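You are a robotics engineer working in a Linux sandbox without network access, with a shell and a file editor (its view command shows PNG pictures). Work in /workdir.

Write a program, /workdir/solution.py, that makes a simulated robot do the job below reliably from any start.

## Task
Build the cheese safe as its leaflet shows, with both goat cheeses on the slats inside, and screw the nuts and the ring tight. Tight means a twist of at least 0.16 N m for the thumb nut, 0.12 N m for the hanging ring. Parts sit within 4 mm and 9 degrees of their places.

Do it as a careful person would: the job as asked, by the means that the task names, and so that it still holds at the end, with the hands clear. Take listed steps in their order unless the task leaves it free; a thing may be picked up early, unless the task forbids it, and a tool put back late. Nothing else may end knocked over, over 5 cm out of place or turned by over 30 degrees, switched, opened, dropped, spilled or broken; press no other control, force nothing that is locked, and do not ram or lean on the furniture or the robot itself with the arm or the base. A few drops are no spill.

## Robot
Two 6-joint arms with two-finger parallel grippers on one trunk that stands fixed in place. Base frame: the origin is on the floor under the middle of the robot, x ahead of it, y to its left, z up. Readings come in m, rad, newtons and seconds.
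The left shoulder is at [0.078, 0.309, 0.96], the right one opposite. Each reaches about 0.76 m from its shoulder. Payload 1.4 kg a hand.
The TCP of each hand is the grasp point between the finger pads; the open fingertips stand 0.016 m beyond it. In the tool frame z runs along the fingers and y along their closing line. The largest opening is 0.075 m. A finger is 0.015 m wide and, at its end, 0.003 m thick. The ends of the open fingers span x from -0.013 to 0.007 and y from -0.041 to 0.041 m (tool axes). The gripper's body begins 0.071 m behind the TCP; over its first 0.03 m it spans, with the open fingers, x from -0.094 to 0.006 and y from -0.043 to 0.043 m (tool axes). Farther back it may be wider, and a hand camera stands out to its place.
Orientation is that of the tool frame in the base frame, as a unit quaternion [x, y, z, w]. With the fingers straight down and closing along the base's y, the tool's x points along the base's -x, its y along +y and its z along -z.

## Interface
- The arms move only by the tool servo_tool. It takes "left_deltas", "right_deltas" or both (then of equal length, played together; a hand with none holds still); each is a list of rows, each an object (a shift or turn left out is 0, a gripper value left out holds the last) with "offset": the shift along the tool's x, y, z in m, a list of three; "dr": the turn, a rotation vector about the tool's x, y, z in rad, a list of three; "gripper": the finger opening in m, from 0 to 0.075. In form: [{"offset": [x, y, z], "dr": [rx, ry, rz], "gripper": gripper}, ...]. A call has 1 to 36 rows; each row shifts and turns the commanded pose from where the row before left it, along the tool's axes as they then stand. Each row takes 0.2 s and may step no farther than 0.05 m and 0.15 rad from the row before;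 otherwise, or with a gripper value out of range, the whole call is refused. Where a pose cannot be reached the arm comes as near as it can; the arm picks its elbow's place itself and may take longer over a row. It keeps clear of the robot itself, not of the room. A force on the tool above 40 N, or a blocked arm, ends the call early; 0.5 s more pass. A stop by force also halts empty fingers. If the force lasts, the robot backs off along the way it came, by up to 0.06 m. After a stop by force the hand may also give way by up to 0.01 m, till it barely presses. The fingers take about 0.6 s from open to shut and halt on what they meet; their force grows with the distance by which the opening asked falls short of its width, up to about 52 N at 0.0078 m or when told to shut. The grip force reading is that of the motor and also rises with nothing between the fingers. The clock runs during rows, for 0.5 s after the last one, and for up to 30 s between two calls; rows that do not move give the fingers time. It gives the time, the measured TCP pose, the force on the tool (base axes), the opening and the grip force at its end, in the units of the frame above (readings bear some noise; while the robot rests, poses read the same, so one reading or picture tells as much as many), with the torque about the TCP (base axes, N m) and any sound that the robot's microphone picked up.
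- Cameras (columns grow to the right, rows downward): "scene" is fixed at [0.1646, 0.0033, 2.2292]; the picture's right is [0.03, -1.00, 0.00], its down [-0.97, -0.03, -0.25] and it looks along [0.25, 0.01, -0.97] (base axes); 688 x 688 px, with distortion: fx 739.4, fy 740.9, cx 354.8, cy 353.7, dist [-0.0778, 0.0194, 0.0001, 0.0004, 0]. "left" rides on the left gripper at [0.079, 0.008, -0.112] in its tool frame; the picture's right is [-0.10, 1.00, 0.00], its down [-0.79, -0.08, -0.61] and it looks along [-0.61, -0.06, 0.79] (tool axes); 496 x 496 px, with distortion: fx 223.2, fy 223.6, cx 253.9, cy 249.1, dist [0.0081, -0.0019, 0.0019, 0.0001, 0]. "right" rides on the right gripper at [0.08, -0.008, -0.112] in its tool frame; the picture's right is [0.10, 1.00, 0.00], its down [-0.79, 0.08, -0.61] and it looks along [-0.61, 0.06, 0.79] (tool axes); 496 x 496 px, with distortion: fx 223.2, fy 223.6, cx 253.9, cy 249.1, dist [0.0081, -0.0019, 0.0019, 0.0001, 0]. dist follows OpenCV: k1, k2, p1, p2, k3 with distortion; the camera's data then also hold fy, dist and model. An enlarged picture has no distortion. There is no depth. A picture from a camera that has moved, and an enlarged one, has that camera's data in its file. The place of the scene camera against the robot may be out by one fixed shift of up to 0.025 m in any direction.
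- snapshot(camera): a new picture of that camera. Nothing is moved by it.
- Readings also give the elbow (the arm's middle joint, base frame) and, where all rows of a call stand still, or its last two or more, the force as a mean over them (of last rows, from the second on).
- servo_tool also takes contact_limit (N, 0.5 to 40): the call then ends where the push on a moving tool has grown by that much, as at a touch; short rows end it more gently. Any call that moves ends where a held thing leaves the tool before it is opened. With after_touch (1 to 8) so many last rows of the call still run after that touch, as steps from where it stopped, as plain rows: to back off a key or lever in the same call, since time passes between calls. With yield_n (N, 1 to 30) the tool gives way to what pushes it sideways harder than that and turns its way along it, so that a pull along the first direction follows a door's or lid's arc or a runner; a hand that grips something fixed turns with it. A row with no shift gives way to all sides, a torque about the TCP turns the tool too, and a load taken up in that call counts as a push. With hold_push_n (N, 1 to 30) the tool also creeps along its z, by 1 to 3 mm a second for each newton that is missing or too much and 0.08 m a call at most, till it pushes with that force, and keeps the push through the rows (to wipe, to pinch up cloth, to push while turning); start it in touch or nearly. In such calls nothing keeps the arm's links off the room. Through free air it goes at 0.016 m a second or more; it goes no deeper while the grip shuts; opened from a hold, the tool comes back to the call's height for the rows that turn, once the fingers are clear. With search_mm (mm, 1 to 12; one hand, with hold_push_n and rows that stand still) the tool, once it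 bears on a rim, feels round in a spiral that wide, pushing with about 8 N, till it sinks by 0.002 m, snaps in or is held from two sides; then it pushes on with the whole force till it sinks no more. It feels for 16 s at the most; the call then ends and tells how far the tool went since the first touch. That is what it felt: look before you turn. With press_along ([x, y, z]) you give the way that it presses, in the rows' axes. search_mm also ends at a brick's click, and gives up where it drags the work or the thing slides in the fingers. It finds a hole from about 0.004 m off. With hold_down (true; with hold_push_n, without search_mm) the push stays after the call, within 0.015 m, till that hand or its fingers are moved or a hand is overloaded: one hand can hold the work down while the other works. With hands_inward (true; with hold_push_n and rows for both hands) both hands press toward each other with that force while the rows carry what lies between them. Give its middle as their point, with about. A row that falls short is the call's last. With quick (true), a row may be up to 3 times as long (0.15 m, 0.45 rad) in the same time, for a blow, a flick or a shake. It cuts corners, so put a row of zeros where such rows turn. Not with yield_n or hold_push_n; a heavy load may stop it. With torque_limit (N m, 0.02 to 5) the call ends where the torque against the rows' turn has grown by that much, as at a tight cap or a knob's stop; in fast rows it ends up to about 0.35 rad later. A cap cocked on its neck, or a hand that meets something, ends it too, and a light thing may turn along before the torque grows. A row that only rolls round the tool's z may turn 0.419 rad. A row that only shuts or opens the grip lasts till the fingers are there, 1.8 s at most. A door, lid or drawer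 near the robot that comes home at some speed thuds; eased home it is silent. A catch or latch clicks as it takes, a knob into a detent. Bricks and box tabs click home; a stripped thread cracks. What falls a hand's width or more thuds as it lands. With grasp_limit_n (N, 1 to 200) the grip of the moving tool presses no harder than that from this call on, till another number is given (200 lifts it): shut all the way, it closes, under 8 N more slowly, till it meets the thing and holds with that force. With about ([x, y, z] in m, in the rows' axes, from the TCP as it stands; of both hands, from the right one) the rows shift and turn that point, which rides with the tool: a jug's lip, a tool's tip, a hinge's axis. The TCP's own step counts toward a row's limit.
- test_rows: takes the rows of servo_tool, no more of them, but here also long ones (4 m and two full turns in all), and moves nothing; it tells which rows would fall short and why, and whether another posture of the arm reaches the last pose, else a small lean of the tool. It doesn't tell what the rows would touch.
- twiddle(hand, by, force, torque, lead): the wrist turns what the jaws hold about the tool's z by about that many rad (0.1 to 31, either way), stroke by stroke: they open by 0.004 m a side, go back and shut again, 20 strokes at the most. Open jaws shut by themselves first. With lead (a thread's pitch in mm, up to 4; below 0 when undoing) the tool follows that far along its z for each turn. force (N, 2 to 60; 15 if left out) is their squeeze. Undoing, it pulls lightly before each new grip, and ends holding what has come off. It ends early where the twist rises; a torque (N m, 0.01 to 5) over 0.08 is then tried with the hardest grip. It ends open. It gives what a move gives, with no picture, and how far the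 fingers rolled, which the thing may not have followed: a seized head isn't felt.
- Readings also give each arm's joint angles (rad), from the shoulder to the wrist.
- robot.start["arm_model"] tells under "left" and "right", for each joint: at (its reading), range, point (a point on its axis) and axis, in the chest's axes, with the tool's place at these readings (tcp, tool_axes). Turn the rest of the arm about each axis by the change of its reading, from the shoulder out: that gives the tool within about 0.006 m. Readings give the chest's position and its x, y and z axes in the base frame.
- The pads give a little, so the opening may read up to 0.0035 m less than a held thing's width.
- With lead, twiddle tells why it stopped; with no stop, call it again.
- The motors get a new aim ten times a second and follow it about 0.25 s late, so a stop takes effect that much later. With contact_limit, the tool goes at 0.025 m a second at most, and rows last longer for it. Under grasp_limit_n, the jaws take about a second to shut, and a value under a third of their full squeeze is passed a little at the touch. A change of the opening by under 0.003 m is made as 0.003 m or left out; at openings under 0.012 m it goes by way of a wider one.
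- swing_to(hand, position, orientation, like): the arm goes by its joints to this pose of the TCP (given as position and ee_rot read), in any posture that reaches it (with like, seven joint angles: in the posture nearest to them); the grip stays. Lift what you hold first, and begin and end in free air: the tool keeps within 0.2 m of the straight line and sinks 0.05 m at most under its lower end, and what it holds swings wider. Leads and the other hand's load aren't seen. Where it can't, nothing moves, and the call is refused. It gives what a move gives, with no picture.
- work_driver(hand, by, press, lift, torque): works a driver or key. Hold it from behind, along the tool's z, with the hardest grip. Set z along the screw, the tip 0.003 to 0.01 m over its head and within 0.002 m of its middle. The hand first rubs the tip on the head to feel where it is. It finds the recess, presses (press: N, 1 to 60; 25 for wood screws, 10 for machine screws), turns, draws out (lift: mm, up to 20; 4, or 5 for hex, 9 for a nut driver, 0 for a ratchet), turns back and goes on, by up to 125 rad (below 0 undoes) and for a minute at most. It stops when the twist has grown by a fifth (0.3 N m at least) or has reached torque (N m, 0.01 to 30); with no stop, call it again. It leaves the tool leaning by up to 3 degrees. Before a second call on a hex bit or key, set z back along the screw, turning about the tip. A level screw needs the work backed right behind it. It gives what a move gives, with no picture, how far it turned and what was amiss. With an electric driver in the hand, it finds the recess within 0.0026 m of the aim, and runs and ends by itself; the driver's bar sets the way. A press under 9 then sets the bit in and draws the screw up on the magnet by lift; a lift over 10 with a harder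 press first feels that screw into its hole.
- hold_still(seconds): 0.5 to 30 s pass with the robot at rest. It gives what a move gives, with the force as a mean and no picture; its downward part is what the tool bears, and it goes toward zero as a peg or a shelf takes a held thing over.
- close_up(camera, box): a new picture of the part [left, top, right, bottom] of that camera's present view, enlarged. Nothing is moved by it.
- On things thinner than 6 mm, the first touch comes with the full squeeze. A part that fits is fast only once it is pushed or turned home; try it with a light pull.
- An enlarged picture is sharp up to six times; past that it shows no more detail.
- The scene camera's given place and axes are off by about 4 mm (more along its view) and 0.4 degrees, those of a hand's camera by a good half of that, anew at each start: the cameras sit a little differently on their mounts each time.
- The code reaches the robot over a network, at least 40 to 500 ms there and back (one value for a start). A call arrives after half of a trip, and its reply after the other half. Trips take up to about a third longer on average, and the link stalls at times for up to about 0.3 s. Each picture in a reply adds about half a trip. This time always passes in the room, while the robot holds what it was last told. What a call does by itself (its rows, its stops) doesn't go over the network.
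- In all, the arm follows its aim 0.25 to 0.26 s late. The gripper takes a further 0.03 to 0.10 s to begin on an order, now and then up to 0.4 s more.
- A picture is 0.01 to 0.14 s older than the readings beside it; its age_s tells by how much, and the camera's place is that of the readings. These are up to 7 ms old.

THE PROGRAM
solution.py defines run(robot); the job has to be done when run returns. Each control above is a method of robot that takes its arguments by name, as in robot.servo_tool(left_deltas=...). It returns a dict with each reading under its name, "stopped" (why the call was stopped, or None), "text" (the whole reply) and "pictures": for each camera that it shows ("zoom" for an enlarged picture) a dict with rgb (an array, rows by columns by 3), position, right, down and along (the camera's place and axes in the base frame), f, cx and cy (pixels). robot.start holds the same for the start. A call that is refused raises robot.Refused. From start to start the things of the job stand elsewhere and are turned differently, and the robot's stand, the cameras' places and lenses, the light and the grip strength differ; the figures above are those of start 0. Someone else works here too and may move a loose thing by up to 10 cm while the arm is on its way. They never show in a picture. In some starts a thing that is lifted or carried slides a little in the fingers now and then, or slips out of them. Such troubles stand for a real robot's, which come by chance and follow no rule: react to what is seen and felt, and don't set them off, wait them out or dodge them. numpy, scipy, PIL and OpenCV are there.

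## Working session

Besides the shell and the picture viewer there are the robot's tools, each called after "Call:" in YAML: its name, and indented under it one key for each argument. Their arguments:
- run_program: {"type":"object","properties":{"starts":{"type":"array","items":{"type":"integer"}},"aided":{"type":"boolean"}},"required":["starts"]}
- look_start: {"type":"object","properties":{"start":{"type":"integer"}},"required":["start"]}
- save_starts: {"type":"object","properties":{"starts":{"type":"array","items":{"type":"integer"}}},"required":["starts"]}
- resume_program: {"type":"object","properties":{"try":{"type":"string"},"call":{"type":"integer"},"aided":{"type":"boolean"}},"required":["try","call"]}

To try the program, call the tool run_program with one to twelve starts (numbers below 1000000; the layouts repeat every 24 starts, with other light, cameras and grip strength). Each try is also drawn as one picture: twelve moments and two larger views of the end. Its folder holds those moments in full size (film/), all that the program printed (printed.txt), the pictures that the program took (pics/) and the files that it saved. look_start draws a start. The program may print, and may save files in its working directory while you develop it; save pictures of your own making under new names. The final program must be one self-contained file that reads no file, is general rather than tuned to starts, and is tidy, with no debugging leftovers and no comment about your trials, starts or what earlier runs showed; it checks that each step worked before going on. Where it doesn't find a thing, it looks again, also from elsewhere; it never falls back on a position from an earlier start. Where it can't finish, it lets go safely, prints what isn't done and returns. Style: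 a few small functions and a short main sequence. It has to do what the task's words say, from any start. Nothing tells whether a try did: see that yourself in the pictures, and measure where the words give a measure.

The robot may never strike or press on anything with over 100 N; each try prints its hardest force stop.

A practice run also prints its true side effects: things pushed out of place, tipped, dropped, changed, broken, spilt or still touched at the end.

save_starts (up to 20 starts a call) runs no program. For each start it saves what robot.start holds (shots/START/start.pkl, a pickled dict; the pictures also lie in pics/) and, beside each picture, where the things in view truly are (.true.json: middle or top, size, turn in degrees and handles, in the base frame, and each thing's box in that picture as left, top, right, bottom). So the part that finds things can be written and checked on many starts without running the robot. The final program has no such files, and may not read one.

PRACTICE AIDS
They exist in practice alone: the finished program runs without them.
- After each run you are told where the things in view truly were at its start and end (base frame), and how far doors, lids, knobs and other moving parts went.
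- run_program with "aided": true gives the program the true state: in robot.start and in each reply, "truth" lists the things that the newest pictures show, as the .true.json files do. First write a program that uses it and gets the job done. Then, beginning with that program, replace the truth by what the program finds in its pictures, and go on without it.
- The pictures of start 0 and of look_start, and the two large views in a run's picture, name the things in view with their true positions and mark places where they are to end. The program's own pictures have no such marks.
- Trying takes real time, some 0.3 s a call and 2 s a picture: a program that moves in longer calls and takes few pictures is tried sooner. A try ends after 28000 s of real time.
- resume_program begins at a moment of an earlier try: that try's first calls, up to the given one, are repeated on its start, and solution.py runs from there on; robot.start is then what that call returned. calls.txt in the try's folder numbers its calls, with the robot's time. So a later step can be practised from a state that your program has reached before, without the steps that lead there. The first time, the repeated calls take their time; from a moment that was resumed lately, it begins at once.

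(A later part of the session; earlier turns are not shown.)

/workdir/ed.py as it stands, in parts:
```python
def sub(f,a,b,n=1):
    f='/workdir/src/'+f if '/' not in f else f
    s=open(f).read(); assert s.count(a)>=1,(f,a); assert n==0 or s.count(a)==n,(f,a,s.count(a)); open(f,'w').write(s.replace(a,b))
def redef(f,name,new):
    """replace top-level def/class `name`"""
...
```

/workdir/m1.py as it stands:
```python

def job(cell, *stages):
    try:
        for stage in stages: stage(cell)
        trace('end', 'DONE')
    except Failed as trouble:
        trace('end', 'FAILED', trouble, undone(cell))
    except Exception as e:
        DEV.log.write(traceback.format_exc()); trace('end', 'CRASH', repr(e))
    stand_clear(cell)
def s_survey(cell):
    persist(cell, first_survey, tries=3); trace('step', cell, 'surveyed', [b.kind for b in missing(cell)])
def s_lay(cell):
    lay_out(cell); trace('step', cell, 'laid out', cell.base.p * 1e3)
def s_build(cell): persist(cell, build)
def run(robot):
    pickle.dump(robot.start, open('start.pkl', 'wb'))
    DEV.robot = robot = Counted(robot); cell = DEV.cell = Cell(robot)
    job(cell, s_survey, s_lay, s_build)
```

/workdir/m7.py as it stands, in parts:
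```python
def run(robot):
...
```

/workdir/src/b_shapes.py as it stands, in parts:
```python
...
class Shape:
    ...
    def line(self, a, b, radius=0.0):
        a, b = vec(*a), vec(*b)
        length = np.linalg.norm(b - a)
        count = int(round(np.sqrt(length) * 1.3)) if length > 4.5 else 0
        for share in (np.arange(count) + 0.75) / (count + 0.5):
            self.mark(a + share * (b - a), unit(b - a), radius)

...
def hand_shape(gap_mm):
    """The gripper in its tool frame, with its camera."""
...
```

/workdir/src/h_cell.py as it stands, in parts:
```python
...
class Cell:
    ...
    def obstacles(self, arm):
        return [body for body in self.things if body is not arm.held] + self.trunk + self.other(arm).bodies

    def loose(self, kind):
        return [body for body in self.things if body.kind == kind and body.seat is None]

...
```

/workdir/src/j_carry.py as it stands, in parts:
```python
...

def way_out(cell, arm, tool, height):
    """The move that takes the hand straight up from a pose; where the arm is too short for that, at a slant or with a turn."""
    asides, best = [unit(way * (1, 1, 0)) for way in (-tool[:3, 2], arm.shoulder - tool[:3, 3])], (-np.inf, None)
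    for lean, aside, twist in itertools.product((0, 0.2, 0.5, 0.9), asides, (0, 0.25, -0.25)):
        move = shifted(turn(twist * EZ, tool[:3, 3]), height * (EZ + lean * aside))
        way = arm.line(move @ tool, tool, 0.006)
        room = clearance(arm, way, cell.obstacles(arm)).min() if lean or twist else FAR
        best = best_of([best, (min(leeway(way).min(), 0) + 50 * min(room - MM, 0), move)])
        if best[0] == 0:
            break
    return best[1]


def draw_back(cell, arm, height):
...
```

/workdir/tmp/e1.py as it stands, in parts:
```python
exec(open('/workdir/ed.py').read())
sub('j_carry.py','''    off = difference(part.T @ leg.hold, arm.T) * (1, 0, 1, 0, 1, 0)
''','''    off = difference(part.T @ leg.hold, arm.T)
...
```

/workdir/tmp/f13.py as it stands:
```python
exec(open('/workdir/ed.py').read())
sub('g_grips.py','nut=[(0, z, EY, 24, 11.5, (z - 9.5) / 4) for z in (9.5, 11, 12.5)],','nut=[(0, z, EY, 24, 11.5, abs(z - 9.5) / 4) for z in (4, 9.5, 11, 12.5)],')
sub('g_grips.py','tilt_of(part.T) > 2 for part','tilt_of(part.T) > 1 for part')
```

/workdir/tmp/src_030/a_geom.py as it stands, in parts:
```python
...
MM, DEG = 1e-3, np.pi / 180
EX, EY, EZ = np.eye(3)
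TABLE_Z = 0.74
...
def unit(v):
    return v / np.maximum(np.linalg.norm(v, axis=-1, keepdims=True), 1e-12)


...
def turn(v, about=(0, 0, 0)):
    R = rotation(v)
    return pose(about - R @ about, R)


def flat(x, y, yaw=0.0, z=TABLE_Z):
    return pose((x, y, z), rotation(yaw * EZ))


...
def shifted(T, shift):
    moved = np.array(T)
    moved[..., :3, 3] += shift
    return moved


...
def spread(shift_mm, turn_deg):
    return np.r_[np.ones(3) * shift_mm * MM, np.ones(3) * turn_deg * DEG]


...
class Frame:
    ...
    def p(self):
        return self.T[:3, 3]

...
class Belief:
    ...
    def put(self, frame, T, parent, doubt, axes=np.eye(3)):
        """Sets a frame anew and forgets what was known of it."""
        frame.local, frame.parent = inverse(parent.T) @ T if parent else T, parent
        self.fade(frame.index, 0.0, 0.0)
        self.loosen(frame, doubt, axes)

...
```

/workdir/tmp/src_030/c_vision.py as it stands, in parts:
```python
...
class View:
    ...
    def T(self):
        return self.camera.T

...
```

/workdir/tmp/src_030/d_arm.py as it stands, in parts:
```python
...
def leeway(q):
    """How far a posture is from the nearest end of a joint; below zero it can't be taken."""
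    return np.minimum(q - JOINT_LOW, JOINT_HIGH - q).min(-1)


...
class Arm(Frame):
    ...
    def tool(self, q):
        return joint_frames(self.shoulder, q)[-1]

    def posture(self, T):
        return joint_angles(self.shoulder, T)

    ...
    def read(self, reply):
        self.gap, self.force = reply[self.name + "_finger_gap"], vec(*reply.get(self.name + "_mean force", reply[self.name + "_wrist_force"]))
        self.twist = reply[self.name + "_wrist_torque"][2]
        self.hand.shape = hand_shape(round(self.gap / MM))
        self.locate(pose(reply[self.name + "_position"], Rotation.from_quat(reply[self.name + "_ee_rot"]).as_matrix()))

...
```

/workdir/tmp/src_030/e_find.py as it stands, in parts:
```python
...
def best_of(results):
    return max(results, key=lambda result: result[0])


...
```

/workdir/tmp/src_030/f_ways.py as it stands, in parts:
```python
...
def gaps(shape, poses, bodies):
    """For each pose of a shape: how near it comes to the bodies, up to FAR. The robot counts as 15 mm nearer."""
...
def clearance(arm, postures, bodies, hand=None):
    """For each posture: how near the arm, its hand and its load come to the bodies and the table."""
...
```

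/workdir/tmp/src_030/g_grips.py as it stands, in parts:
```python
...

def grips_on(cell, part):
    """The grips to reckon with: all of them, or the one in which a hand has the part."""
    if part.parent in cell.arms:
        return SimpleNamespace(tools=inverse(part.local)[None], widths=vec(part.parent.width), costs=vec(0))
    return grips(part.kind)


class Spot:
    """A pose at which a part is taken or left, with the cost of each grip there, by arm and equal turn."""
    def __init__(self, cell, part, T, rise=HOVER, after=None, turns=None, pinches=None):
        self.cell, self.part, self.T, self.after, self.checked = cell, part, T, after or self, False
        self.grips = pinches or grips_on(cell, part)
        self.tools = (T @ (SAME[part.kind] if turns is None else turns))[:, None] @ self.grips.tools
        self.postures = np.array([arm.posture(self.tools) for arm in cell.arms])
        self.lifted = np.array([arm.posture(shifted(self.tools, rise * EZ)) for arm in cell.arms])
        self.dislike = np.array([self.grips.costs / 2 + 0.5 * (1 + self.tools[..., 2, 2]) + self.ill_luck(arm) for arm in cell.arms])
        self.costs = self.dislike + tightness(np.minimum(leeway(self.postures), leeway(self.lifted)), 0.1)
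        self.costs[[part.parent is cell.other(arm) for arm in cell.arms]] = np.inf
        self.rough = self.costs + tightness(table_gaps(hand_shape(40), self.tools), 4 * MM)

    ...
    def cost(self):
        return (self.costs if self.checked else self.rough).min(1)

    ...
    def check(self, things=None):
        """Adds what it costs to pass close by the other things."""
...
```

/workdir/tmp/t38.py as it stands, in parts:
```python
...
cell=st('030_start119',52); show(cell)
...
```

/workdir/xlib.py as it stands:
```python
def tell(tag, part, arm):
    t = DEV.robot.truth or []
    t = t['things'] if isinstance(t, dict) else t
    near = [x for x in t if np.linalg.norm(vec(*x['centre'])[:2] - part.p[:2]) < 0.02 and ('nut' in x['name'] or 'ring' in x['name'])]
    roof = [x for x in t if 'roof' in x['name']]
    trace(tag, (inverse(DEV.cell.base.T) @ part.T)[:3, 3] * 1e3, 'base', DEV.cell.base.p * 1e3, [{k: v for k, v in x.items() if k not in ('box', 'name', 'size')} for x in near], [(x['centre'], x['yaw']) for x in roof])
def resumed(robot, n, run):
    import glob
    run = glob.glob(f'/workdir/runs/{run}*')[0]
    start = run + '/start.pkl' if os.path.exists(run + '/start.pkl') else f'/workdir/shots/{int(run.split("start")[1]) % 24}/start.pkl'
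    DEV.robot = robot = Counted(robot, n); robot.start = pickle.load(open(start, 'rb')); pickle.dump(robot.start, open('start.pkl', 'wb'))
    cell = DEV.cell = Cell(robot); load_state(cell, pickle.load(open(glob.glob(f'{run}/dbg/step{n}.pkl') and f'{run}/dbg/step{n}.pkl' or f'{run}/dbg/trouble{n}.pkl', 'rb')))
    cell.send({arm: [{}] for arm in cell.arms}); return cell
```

View /workdir/shots/23/pics/000_scene.png

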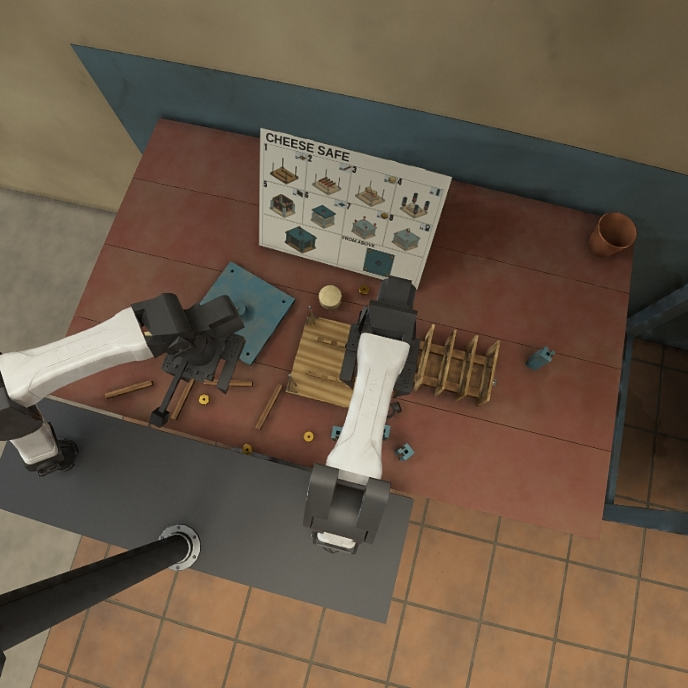

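```bash
cd /workdir; export OMP_NUM_THREADS=1 OPENBLAS_NUM_THREADS=1; cat > tmp/e.py <<'E'
exec(open('/workdir/ed.py').read())
sub('g_grips.py','''        self.lifted = np.array([arm.posture(shifted(self.tools, rise * EZ)) for arm in cell.arms])
''','''        self.lifted = np.array([arm.posture(shifted(self.tools, rise * upward(T))) for arm in cell.arms])
''')
sub('g_grips.py','''def grips_on(cell, part):''','''def upward(T):
    """The way up from a place; close to the robot's plate it leans away from that."""
    return EZ + EX * np.interp(T[0, 3], (0.2, 0.3), (0.6, 0)) * (T[2, 3] < TABLE_Z + 0.06)


def grips_on(cell, part):''')
redef('j_carry.py','way_out','''
def way_out(cell, arm, tool, height):
    """The move that takes the hand up from a pose; where the arm is too short for that or its plate too near, at a slant or with a turn."""
    asides, best = [unit(way * (1, 1, 0)) for way in (-tool[:3, 2], arm.shoulder - tool[:3, 3], EX)], (-np.inf, None)
    for lean, aside, twist in itertools.product((0, 0.2, 0.5, 0.9), asides, (0, 0.25, -0.25)):
        move = shifted(turn(twist * EZ, tool[:3, 3]), height * (EZ + lean * aside))
        way = arm.line(move @ tool, tool, 0.006)
        room = clearance(arm, way, cell.obstacles(arm)) if lean or twist else gaps(arm.hand.shape, arm.tool(way), cell.trunk)
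        best = best_of([best, (min(leeway(way).min(), 0) + 50 * min(room.min() - MM, 0) + 20 * min(room[-1] - 4 * MM, 0), move)])
        if best[0] == 0:
            break
    return best[1]
''')
E
python3 tmp/e.py; cat tmp/plan.py; cat tmp/mock.py; cat >> tmp/t38.py <<'E'
print()
for part in (nut,min(cell.loose('slat'),key=lambda b:b.p[1])):
  if part is nut: cell.belief.put(nut,flat(.172,-.053),None,spread(1,1))
  sp=Spot(cell,part,part.T); print(part.kind,'rough',sp.rough.min((1,2)), 'checked',Spot(cell,part,part.T).check().cost.min(1))
  for k,arm in enumerate(cell.arms):
    ok=np.isfinite(sp.rough[k]); q=sp.postures[k][ok]; ql=sp.lifted[k][ok]
    if not len(q): continue
    others=[b for b in cell.things if b is not part]
    h=hand_shape(36 if part is nut else 24)
    c1,c2,t1,t2=[clearance(arm,p,bs,h) for bs in (others,cell.trunk) for p in (q,ql)]
    best=np.argsort(-np.min([c1,c2,t1,t2],0))[:5]
    for i in best: print(arm.name,'things %.0f %.0f trunk %.0f %.0f'%(c1[i]*1e3,c2[i]*1e3,t1[i]*1e3,t2[i]*1e3),'leeway %.2f %.2f'%(leeway(q[i]),leeway(ql[i])),'pitch %.0f'%(np.arccos(-arm.tool(q[i])[2,2])/DEG), 'rough %.1f'%sp.rough[k][ok][i], arm.tool(q[i])[:3,[0,2,3]].T.round(2).tolist())
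E
python3 tmp/t38.py | tail -24
```

```text
exec(open('/workdir/tmp/mock.py').read())
def rr(p): return min(np.hypot(p[0]-.06,abs(p[1])-.3),9)
def land(leg):
    part=leg.part; part.local=flat(*leg.target[:2,3],yaw_of(leg.target)) if part.kind=='ring' and leg.goal is None and tilt_of(leg.target)<.6 else leg.target
def play(n,stop=None,dy=0):
    cell=mock(n); out=[]; t0=time.time()
    goal=work_place(cell,cell.base.p[1]+dy); cell.kept_free=[Body("room", shifted(goal, 0.1 * EX), shape=KEPT_FREE)]
    out.append('base %.2f,%.2f->%.2f,%.2f miss%s'%(*cell.base.p[:2],*goal[:2,3],[b.kind for b in missing(cell)]))
    if not (cell.base.p[0] < max(goal[0, 3] + 0.008, 0.44) and np.abs(difference(cell.base.T, goal) / spread(35, 10)).max() < 1):
        while parts:=in_the_way(cell,goal):
            for part in parts:
                leg=aside_leg(cell,part,goal)
                if leg: land(leg); out.append('aside:'+part.kind[0]); break
            else: out.append('STUCK aside '+parts[0].kind); cell.things.remove(parts[0])
        try: rod_holds(cell,goal)
        except Failed: out.append('NOHOLD')
        cell.base.local=goal
    if stop=='fetch': return cell
    for part in awkward_parts(cell,cell.base.T):
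        tag='fetch %s %.2f,%.2f:'%(part.kind,*part.p[:2])
        leg=aside_leg(cell,part,cell.base.T)
        if leg: land(leg); out.append(tag+'grip%.1f'%leg.cost); continue
        leg=rough_leg(cell,part) if part.kind=='post' else None
        if leg: land(leg); out.append(tag+'rough%.1f'%leg.cost); continue
        for _ in range(3):
            slats=[s for s in cell.loose('slat') if s is not part]; spots=sweeps(cell,part,slats[0]); leg=spots and first_leg(cell,slats,spots)
            if not leg: out.append(tag+'NONE(%d)'%len(spots)); break
            if leg.goal is None: land(leg); tag+='-'; continue
            part.local=shifted(part.T,spots[leg.goal].push*.9); out.append(tag+'rake%.1f %s'%(leg.cost,(spots[leg.goal].push*1e3).round())); break
    if stop=='slat': print(n,'%.0fs'%(time.time()-t0),*out,flush=True)
    for kind in SEATS:
        if kind==stop: return cell
        s=''
        for _ in range(12):
            if not cell.loose(kind): break
            nums=open_seats(cell,kind)
            leg=first_leg(cell,cell.loose(kind),[seat_spot(cell,cell.loose(kind)[0],cell.base.T@SEATS[kind][k]) for k in nums])
            if leg is None:
                b=cell.loose(kind)[0]; s+=' [FAIL '+' '.join('%.2f,%.2f r%.2f'%(*b.p[:2],rr(b.p)) for b in cell.loose(kind))+'] '
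                if stop=='fail': return cell
                b.local,b.seat=cell.base.T@SEATS[kind][nums[0]],nums[0]; continue
            land(leg)
            s+='-' if leg.goal is None else '%d'%min(leg.cost,9) if leg.cost<10 else '!'
            if leg.goal is not None: leg.part.seat=nums[leg.goal]
        out.append(kind[:2]+':'+s)
    print(n,'%.0fs'%(time.time()-t0),*out,flush=True)
if __name__=='__main__':
    stop=os.environ.get('STOP')
    for a in sys.argv[1:]: play(int(a.split(':')[0]),stop,float((a+':0').split(':')[1]))
exec(open('/workdir/dev.py').read())
def mock(n):
    cell=Cell(SimpleNamespace(start=pickle.load(open(f'/workdir/shots/{n}/start.pkl','rb')),Refused=Failed))
    L=pickle.load(open(f'/workdir/tmp/lay{n}.pkl','rb')); off=L[-1][1]*MM*(1,1,0); cell.floor.local=flat(L[-2][1]-off[0],0)
    for k,T in L[:-2]:
        b=next(b for b in cell.stock if b.kind==k and b not in cell.things); b.local=shifted(T,-off); cell.things.append(b)
    cell.unpack_rack(); cell.floor.local=flat(cell.base.p[0]-.25,0); cell.edge=cell.base.p[0]-.25; cell.ends=(cell.base.p[1]-.7,cell.base.p[1]+.7)
    for a in cell.arms: a.read_q=a.park; a.terms=a.error_terms(a.park); a.nudge(0)
    return cell
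  right things 0 10 trunk 1 6 leeway 0.53 0.35 pitch 38

nut rough [0.8 0.8] checked [1.3 1.2]
left things 5 16 trunk 5 10 leeway 0.51 0.34 pitch 26 rough 1.3 [[-0.9, 0.0, 0.44], [-0.44, -0.0, -0.9], [0.18, -0.05, 0.76]]
left things 5 15 trunk 5 10 leeway 0.45 0.28 pitch 30 rough 1.5 [[-0.87, 0.0, 0.5], [-0.5, -0.0, -0.87], [0.18, -0.05, 0.76]]
left things 6 16 trunk 4 11 leeway 0.57 0.40 pitch 22 rough 1.2 [[-0.92, 0.0, 0.38], [-0.38, -0.0, -0.92], [0.18, -0.05, 0.76]]
left things 4 16 trunk 4 12 leeway 0.57 0.40 pitch 22 rough 1.3 [[-0.92, -0.0, 0.38], [-0.38, -0.0, -0.92], [0.18, -0.05, 0.76]]
left things 4 16 trunk 5 9 leeway 0.39 0.22 pitch 34 rough 1.7 [[-0.83, 0.0, 0.56], [-0.56, -0.0, -0.83], [0.18, -0.05, 0.76]]
right things 5 16 trunk 5 10 leeway 0.69 0.51 pitch 26 rough 1.2 [[-0.9, -0.0, 0.44], [-0.44, 0.0, -0.9], [0.18, -0.05, 0.76]]
right things 5 15 trunk 5 10 leeway 0.63 0.45 pitch 30 rough 1.3 [[-0.87, 0.0, 0.5], [-0.5, 0.0, -0.87], [0.18, -0.05, 0.76]]
right things 6 16 trunk 4 11 leeway 0.75 0.57 pitch 22 rough 1.2 [[-0.92, -0.0, 0.38], [-0.38, 0.0, -0.92], [0.18, -0.05, 0.76]]
right things 4 16 trunk 4 12 leeway 0.75 0.57 pitch 22 rough 1.3 [[-0.92, -0.0, 0.38], [-0.38, 0.0, -0.92], [0.18, -0.05, 0.76]]
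right things 4 15 trunk 5 9 leeway 0.57 0.40 pitch 34 rough 1.4 [[-0.83, -0.0, 0.56], [-0.56, -0.0, -0.83], [0.18, -0.05, 0.76]]
slat rough [0.8 0.8] checked [inf inf]
left things 7 2 trunk -1 27 leeway 0.57 0.45 pitch 7 rough 2.3 [[-0.97, 0.2, 0.13], [-0.13, 0.03, -0.99], [0.23, -0.06, 0.76]]
left things 5 2 trunk -2 27 leeway 0.58 0.45 pitch 7 rough 2.4 [[-0.97, 0.2, 0.13], [-0.13, 0.03, -0.99], [0.23, -0.06, 0.76]]
left things 3 1 trunk -4 26 leeway 0.58 0.46 pitch 7 rough 2.8 [[-0.97, 0.2, 0.13], [-0.13, 0.03, -0.99], [0.23, -0.06, 0.76]]
left things 7 13 trunk -8 18 leeway 0.71 0.59 pitch 0 rough 2.2 [[-0.98, 0.2, -0.0], [0.0, -0.0, -1.0], [0.23, -0.06, 0.76]]
left things -3 -8 trunk 4 30 leeway 0.42 0.30 pitch 15 rough 2.8 [[-0.95, 0.19, 0.26], [-0.25, 0.05, -0.97], [0.23, -0.06, 0.76]]
right things 7 2 trunk -1 27 leeway 0.81 0.76 pitch 7 rough 2.3 [[-0.97, 0.2, 0.13], [-0.13, 0.03, -0.99], [0.23, -0.06, 0.76]]
right things 5 2 trunk -2 27 leeway 0.81 0.76 pitch 7 rough 2.4 [[-0.97, 0.2, 0.13], [-0.13, 0.03, -0.99], [0.23, -0.06, 0.76]]
right things 3 1 trunk -4 26 leeway 0.81 0.77 pitch 7 rough 2.8 [[-0.97, 0.2, 0.13], [-0.13, 0.03, -0.99], [0.23, -0.06, 0.76]]
right things -6 -1 trunk 5 30 leeway 0.46 0.34 pitch 22 rough 2.7 [[-0.91, 0.19, 0.38], [-0.37, 0.08, -0.92], [0.32, -0.08, 0.76]]
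right things -6 -1 trunk 4 30 leeway 0.47 0.34 pitch 22 rough 2.9 [[-0.91, 0.19, 0.38], [-0.37, 0.08, -0.92], [0.32, -0.08, 0.76]]
```

```bash
cd /workdir; export OMP_NUM_THREADS=1 OPENBLAS_NUM_THREADS=1; cat build.sh; cat m7.py; python3 - <<'E'
s=open('/workdir/m1.py').read().split('def run(robot)')[0]
open('/workdir/m8.py','w').write(s+'''def run(robot):
    cell = resumed(robot, 943, '030_start104')
    job(cell, s_build)
''')
E
./build.sh xlib.py m8.py; grep -n "^94[2-4] " runs/030_start104/calls.txt | cut -c1-150
```

```text
#!/bin/bash
# build.sh devmain.py  -> development solution.py
cd /workdir; cat src/[a-y]_*.py devhead.py "$@" > solution.py; python3 -m py_compile solution.py && echo built
def run(robot):
    cell = Cell(robot); res = []
    for arm in cell.arms: cell.park(arm)
    rng = np.random.default_rng(5)
    s = Shape()
    for y in (-300, 300): s.drum(60, y, 50, 900, 1010, OTHER, rims=False)
    s.box((-120, -425, 840), (165, 425, 905), OTHER, edges=False)
    body = Body('x', np.eye(4), shape=s.done(15 * MM))
    def room(arm, Q):
        fr = joint_frames(arm.shoulder, Q)
        g = np.min([gaps(sh, P, [body]) for sh, P in ((hand_shape(75), fr[6]), (LINKS[1], fr[2]), (LINKS[2], fr[3]))], 0)
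        own = gaps(hand_shape(75), inverse(fr[1]) @ fr[6], [Body('x', np.eye(4), shape=LINKS[0])])
        return np.minimum(g, own)
    for arm in cell.arms:
        home = vec(-0.4 * arm.side, 0.3, 1.3, 0.9, 0, 0); cell.move(arm, [home]); q0 = arm.posture(arm.aim); n = 0
        while n < 330:
            mode = n % 3
            if mode < 2:
                T = heading_pose((rng.uniform(0.12, 0.22), arm.side * rng.uniform(-0.15, 0.6), rng.uniform(0.75, 0.8 if mode else 0.95)), rng.uniform(-np.pi, np.pi), rng.uniform(0, 1.1)) @ turn(rng.uniform(-2, 2) * EZ)
                q = arm.posture(T)
                if leeway(q) < 0: continue
                via = arm.posture(shifted(T, (0.13, 0, 0.02)))
                if leeway(via) < 0 or room(arm, np.linspace(q0, via, 12)).min() < 0.029: continue
                line = arm.posture(np.array([shifted(T, vec(0.13, 0, 0.02) * k) for k in np.linspace(1, 0, 30)]))
                if leeway(line).min() < 0 or room(arm, line[-1:])[0] > 0.015: continue
                Q = np.r_[np.linspace(q0, via, 7)[1:], line]
            else:
                q = rng.uniform(JOINT_LOW, JOINT_HIGH) * (0.7, 1, 1, 1, 1, 1)
                path = np.linspace(q0, q, 60); r = room(arm, path)
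                if r.min() > 0.01 or arm.tool(q)[2, 3] < 0.85: continue
                k = max(np.argmax(r < 0.029) - 8, 1); e = min(np.argmax(r < 0.029) + 20, 59)
                Q = np.r_[np.linspace(q0, path[k], 7)[1:], np.linspace(path[k], path[e], 30)]
            rows, last = [], arm.aim
            for T in arm.tool(Q):
                d = difference(last, T); last = T; rows.append(dict(offset=d[:3].tolist(), dr=d[3:].tolist()))
            try: r = robot.test_rows(**{arm.name + '_deltas': rows})
            except robot.Refused as e: res.append((arm.name, mode, Q, 'refused ' + str(e))); n += 1; continue
            res.append((arm.name, mode, Q, r['text'])); n += 1
        pickle.dump(res, open('res.pkl', 'wb'))
        cell.move(arm, [arm.park])
built
942:942 2336.2 s servo_tool
943:943 2336.6 s close_up
944:944 2347.9 s servo_tool
```

Call:
resume_program:
  try: "030_start104"
  call: 943

```text
start 104: the program ran to its end; ended at 3171 s after 293 calls; force stops 0; side effects: none; picture: runs/031_start104/film.png
truly, at the start (base frame, m): grooved post middle [0.624, -0.188, 0.79], turned 175.0 degrees; gauze panel middle [0.62, -0.245, 0.793], turned 0.0 degrees; oak slat middle [0.357, 0.279, 0.746], turned 11.0 degrees; grooved post middle [0.5, -0.492, 0.79], turned 69.0 degrees; gauze panel middle [0.62, -0.295, 0.793], turned 0.0 degrees; oak slat middle [0.439, 0.467, 0.746], turned 97.0 degrees; grooved post middle [0.398, -0.162, 0.79], turned -144.0 degrees; gauze panel middle [0.62, -0.345, 0.793], turned 0.0 degrees; oak slat middle [0.502, 0.333, 0.746], turned -84.0 degrees; grooved post middle [0.387, -0.232, 0.79], turned 153.0 degrees; gauze panel middle [0.62, -0.395, 0.793], turned 0.0 degrees; oak slat middle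 [0.461, 0.392, 0.746], turned -111.0 degrees; small goat cheese middle [0.432, 0.229, 0.757], turned -156.0 degrees; small goat cheese middle [0.405, 0.028, 0.757], turned -111.0 degrees; cheese safe roof middle [0.592, 0.2, 0.758], turned -85.0 degrees; thumb nut middle [0.351, 0.184, 0.747], turned 164.0 degrees
truly, at the end (base frame, m): grooved post middle [0.486, 0.033, 0.81], turned 180.0 degrees; gauze panel middle [0.33, -0.049, 0.809], turned 91.0 degrees; oak slat middle [0.408, 0.003, 0.772], turned 91.0 degrees; gauze panel middle [0.409, -0.125, 0.809], turned 1.0 degrees; oak slat middle [0.411, -0.097, 0.772], turned 91.0 degrees; grooved post middle [0.33, 0.03, 0.81], turned -90.0 degrees; gauze panel middle [0.406, 0.032, 0.809], turned 1.0 degrees; oak slat middle [0.409, -0.03, 0.772], turned -89.0 degrees; grooved post middle [0.332, -0.126, 0.81], turned 2.0 degrees; gauze panel middle [0.487, -0.047, 0.809], turned 91.0 degrees; oak slat middle [0.409, -0.063, 0.772], turned -89.0 degrees; small goat cheese middle [0.406, -0.014, 0.795], turned 98.0 degrees; small goat cheese middle [0.409, -0.081, 0.795], turned 177.0 degrees; cheese safe roof middle [0.409, -0.046, 0.878], turned -90.0 degrees; thumb nut middle [0.488, -0.123, 0.879], turned 171.0 degrees; thumb nut middle [0.33, 0.031, 0.879], turned -167.0 degrees
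946 t2349 r1180 trouble Failed("the nut's collar faces the other way")
1235 t3164 r1816 end DONE
```

```bash
cd /workdir; cut -c1-170 runs/031_start104/log.txt | grep -v "look s \| sent " | sed -n 1,110p | grep -v "look r+s\|look l+s" | head -70; ./build.sh m1.py
```

```text
944 t2338 r1176 leg nut right True 4.4 pitch 41 49
946 t2349 r1180 look r nut 1.23
946 t2349 r1180 look r nut 1.24
946 t2349 r1180 look r nut 1.47
946 t2349 r1180 way round 1.23 1.47
946 t2349 r1180 trouble Failed("the nut's collar faces the other way")
949 t2354 r1186 gone nut [ 432.3 -368.6  752.5]
951 t2354 r1191 confirm nut 1.6
951 t2354 r1191 find nut 0.69
954 t2365 r1205 relocated nut 1.57 1.6 1.25 1.27 1.58 1.6 1.29 1.19 1.07 1.12 1.1 1.12 1.28 1.1 1.19 1.09 1.15 0.996 1.15 1.21 1.24 1.34
955 t2380 r1215 leg nut right True 5.6 pitch 26 64
957 t2394 r1220 look r nut 1.60
957 t2394 r1220 look r nut 1.59
957 t2394 r1220 look r nut 1.16
957 t2394 r1220 way round 1.6 1.16
957 t2394 r1220 line up [ 0.9 -2.9  1.7 -0.1  0.1  0.2]
959 t2396 r1221 look r nut 1.49
959 t2396 r1221 look r nut 1.10
959 t2396 r1221 way round 1.49 1.1
959 t2396 r1221 line up [ 1.7 -0.4  0.2 -0.   0.   0.3]
961 t2399 r1223 look r nut 1.48
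961 t2399 r1223 look r nut 1.09
961 t2399 r1223 way round 1.48 1.09
961 t2399 r1223 line up [ 1.  -0.1  0.3  0.1  0.   0.1]
967 t2415 r1235 look r+l nut 1.61 base 1.52
967 t2415 r1236 look r+l nut 1.60 base 1.51
967 t2415 r1237 look r+l nut 1.52
967 t2415 r1237 way round 1.61 1.52
967 t2415 r1237 line up [ 3.9  0.1  2.7 -0.4  1.7 -0.1]
970 t2421 r1242 look r+l nut 1.73 base 1.50
970 t2421 r1243 look r+l nut 1.63
970 t2421 r1243 way round 1.73 1.63
970 t2421 r1243 line up [ 2.1 -1.   0.2  0.2 -0.2  0.1]
973 t2426 r1248 look r+l nut 1.81 base 1.50
973 t2426 r1249 look r+l nut 1.57
973 t2426 r1249 way round 1.81 1.57
973 t2426 r1249 line up [ 2.6 -1.8  0.7  0.  -0.8 -0.1]
976 t2431 r1253 look r+l nut 1.76 base 1.52
976 t2431 r1254 look r+l nut 1.60
976 t2431 r1254 way round 1.76 1.6
976 t2431 r1254 line up [ 2.3 -1.4  1.1  0.4 -0.6 -0.1]
980 t2439 r1265 look r+l nut 1.77 base 1.48
980 t2439 r1266 look r+l nut 1.62
980 t2439 r1266 way round 1.77 1.62
980 t2439 r1266 lowered nut 0.005 [-1.3 -1.2  1.4 -1.1 -0.4 -0.2] [-2.2 -2.   1. ]
982 t2450 r1277 started 40.1
985 t2453 r1279 look r nut 1.79 base -1.00
985 t2453 r1280 look r nut 1.03
985 t2453 r1280 way round 1.79 1.03
985 t2453 r1280 seated nut [  0.2   0.    6.2   0.1   0.3 -40. ]
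985 t2453 r1280 step build ['nut']
985 t2453 r1283 strokes right 225 pitch 3.92
987 t2464 r1287 look r nut 1.68 base -1.00
987 t2464 r1287 line up [-0.8  0.1  0.3 -0.4  0.1 -0.1]
989 t2466 r1288 look r nut 1.68 base -1.00
989 t2466 r1288 line up [-0.5 -1.1  0.2 -0.2  0.2 -0.2]
991 t2477 r1298 stroke nut 10 224 twist 0.03 height 5.69 turns 0.734 
993 t2485 r1301 look r nut 1.74 base -1.00
993 t2485 r1301 line up [-0.  -0.6 -0.3  0.  -0.1 -0.3]
995 t2496 r1312 stroke nut 10 224 twist 0.02 height 5.1 turns 1.36 
998 t2506 r1316 look r nut 1.70 base -1.00
998 t2506 r1316 line up [ 0.1 -1.6 -1.1  0.2 -0.2 -0.1]
1000 t2508 r1317 look r nut 1.69 base -1.00
1000 t2508 r1317 line up [-0.  -0.7  0.8  0.  -0.2 -0.1]
1002 t2519 r1327 stroke nut 10 224 twist 0 height 4.56 turns 1.98 
1004 t2527 r1331 look r nut 1.72 base -1.00
1004 t2527 r1331 line up [ 0.7 -2.5 -0.8  0.2 -0.  -0.2]
1006 t2530 r1332 look r nut 1.70 base -1.00
1006 t2530 r1332 line up [ 0.8 -2.5 -0.8  0.2 -0.  -0.2]
1009 t2542 r1342 stroke nut 10 225 twist -0.01 height 3.98 turns 2.6 
built
```

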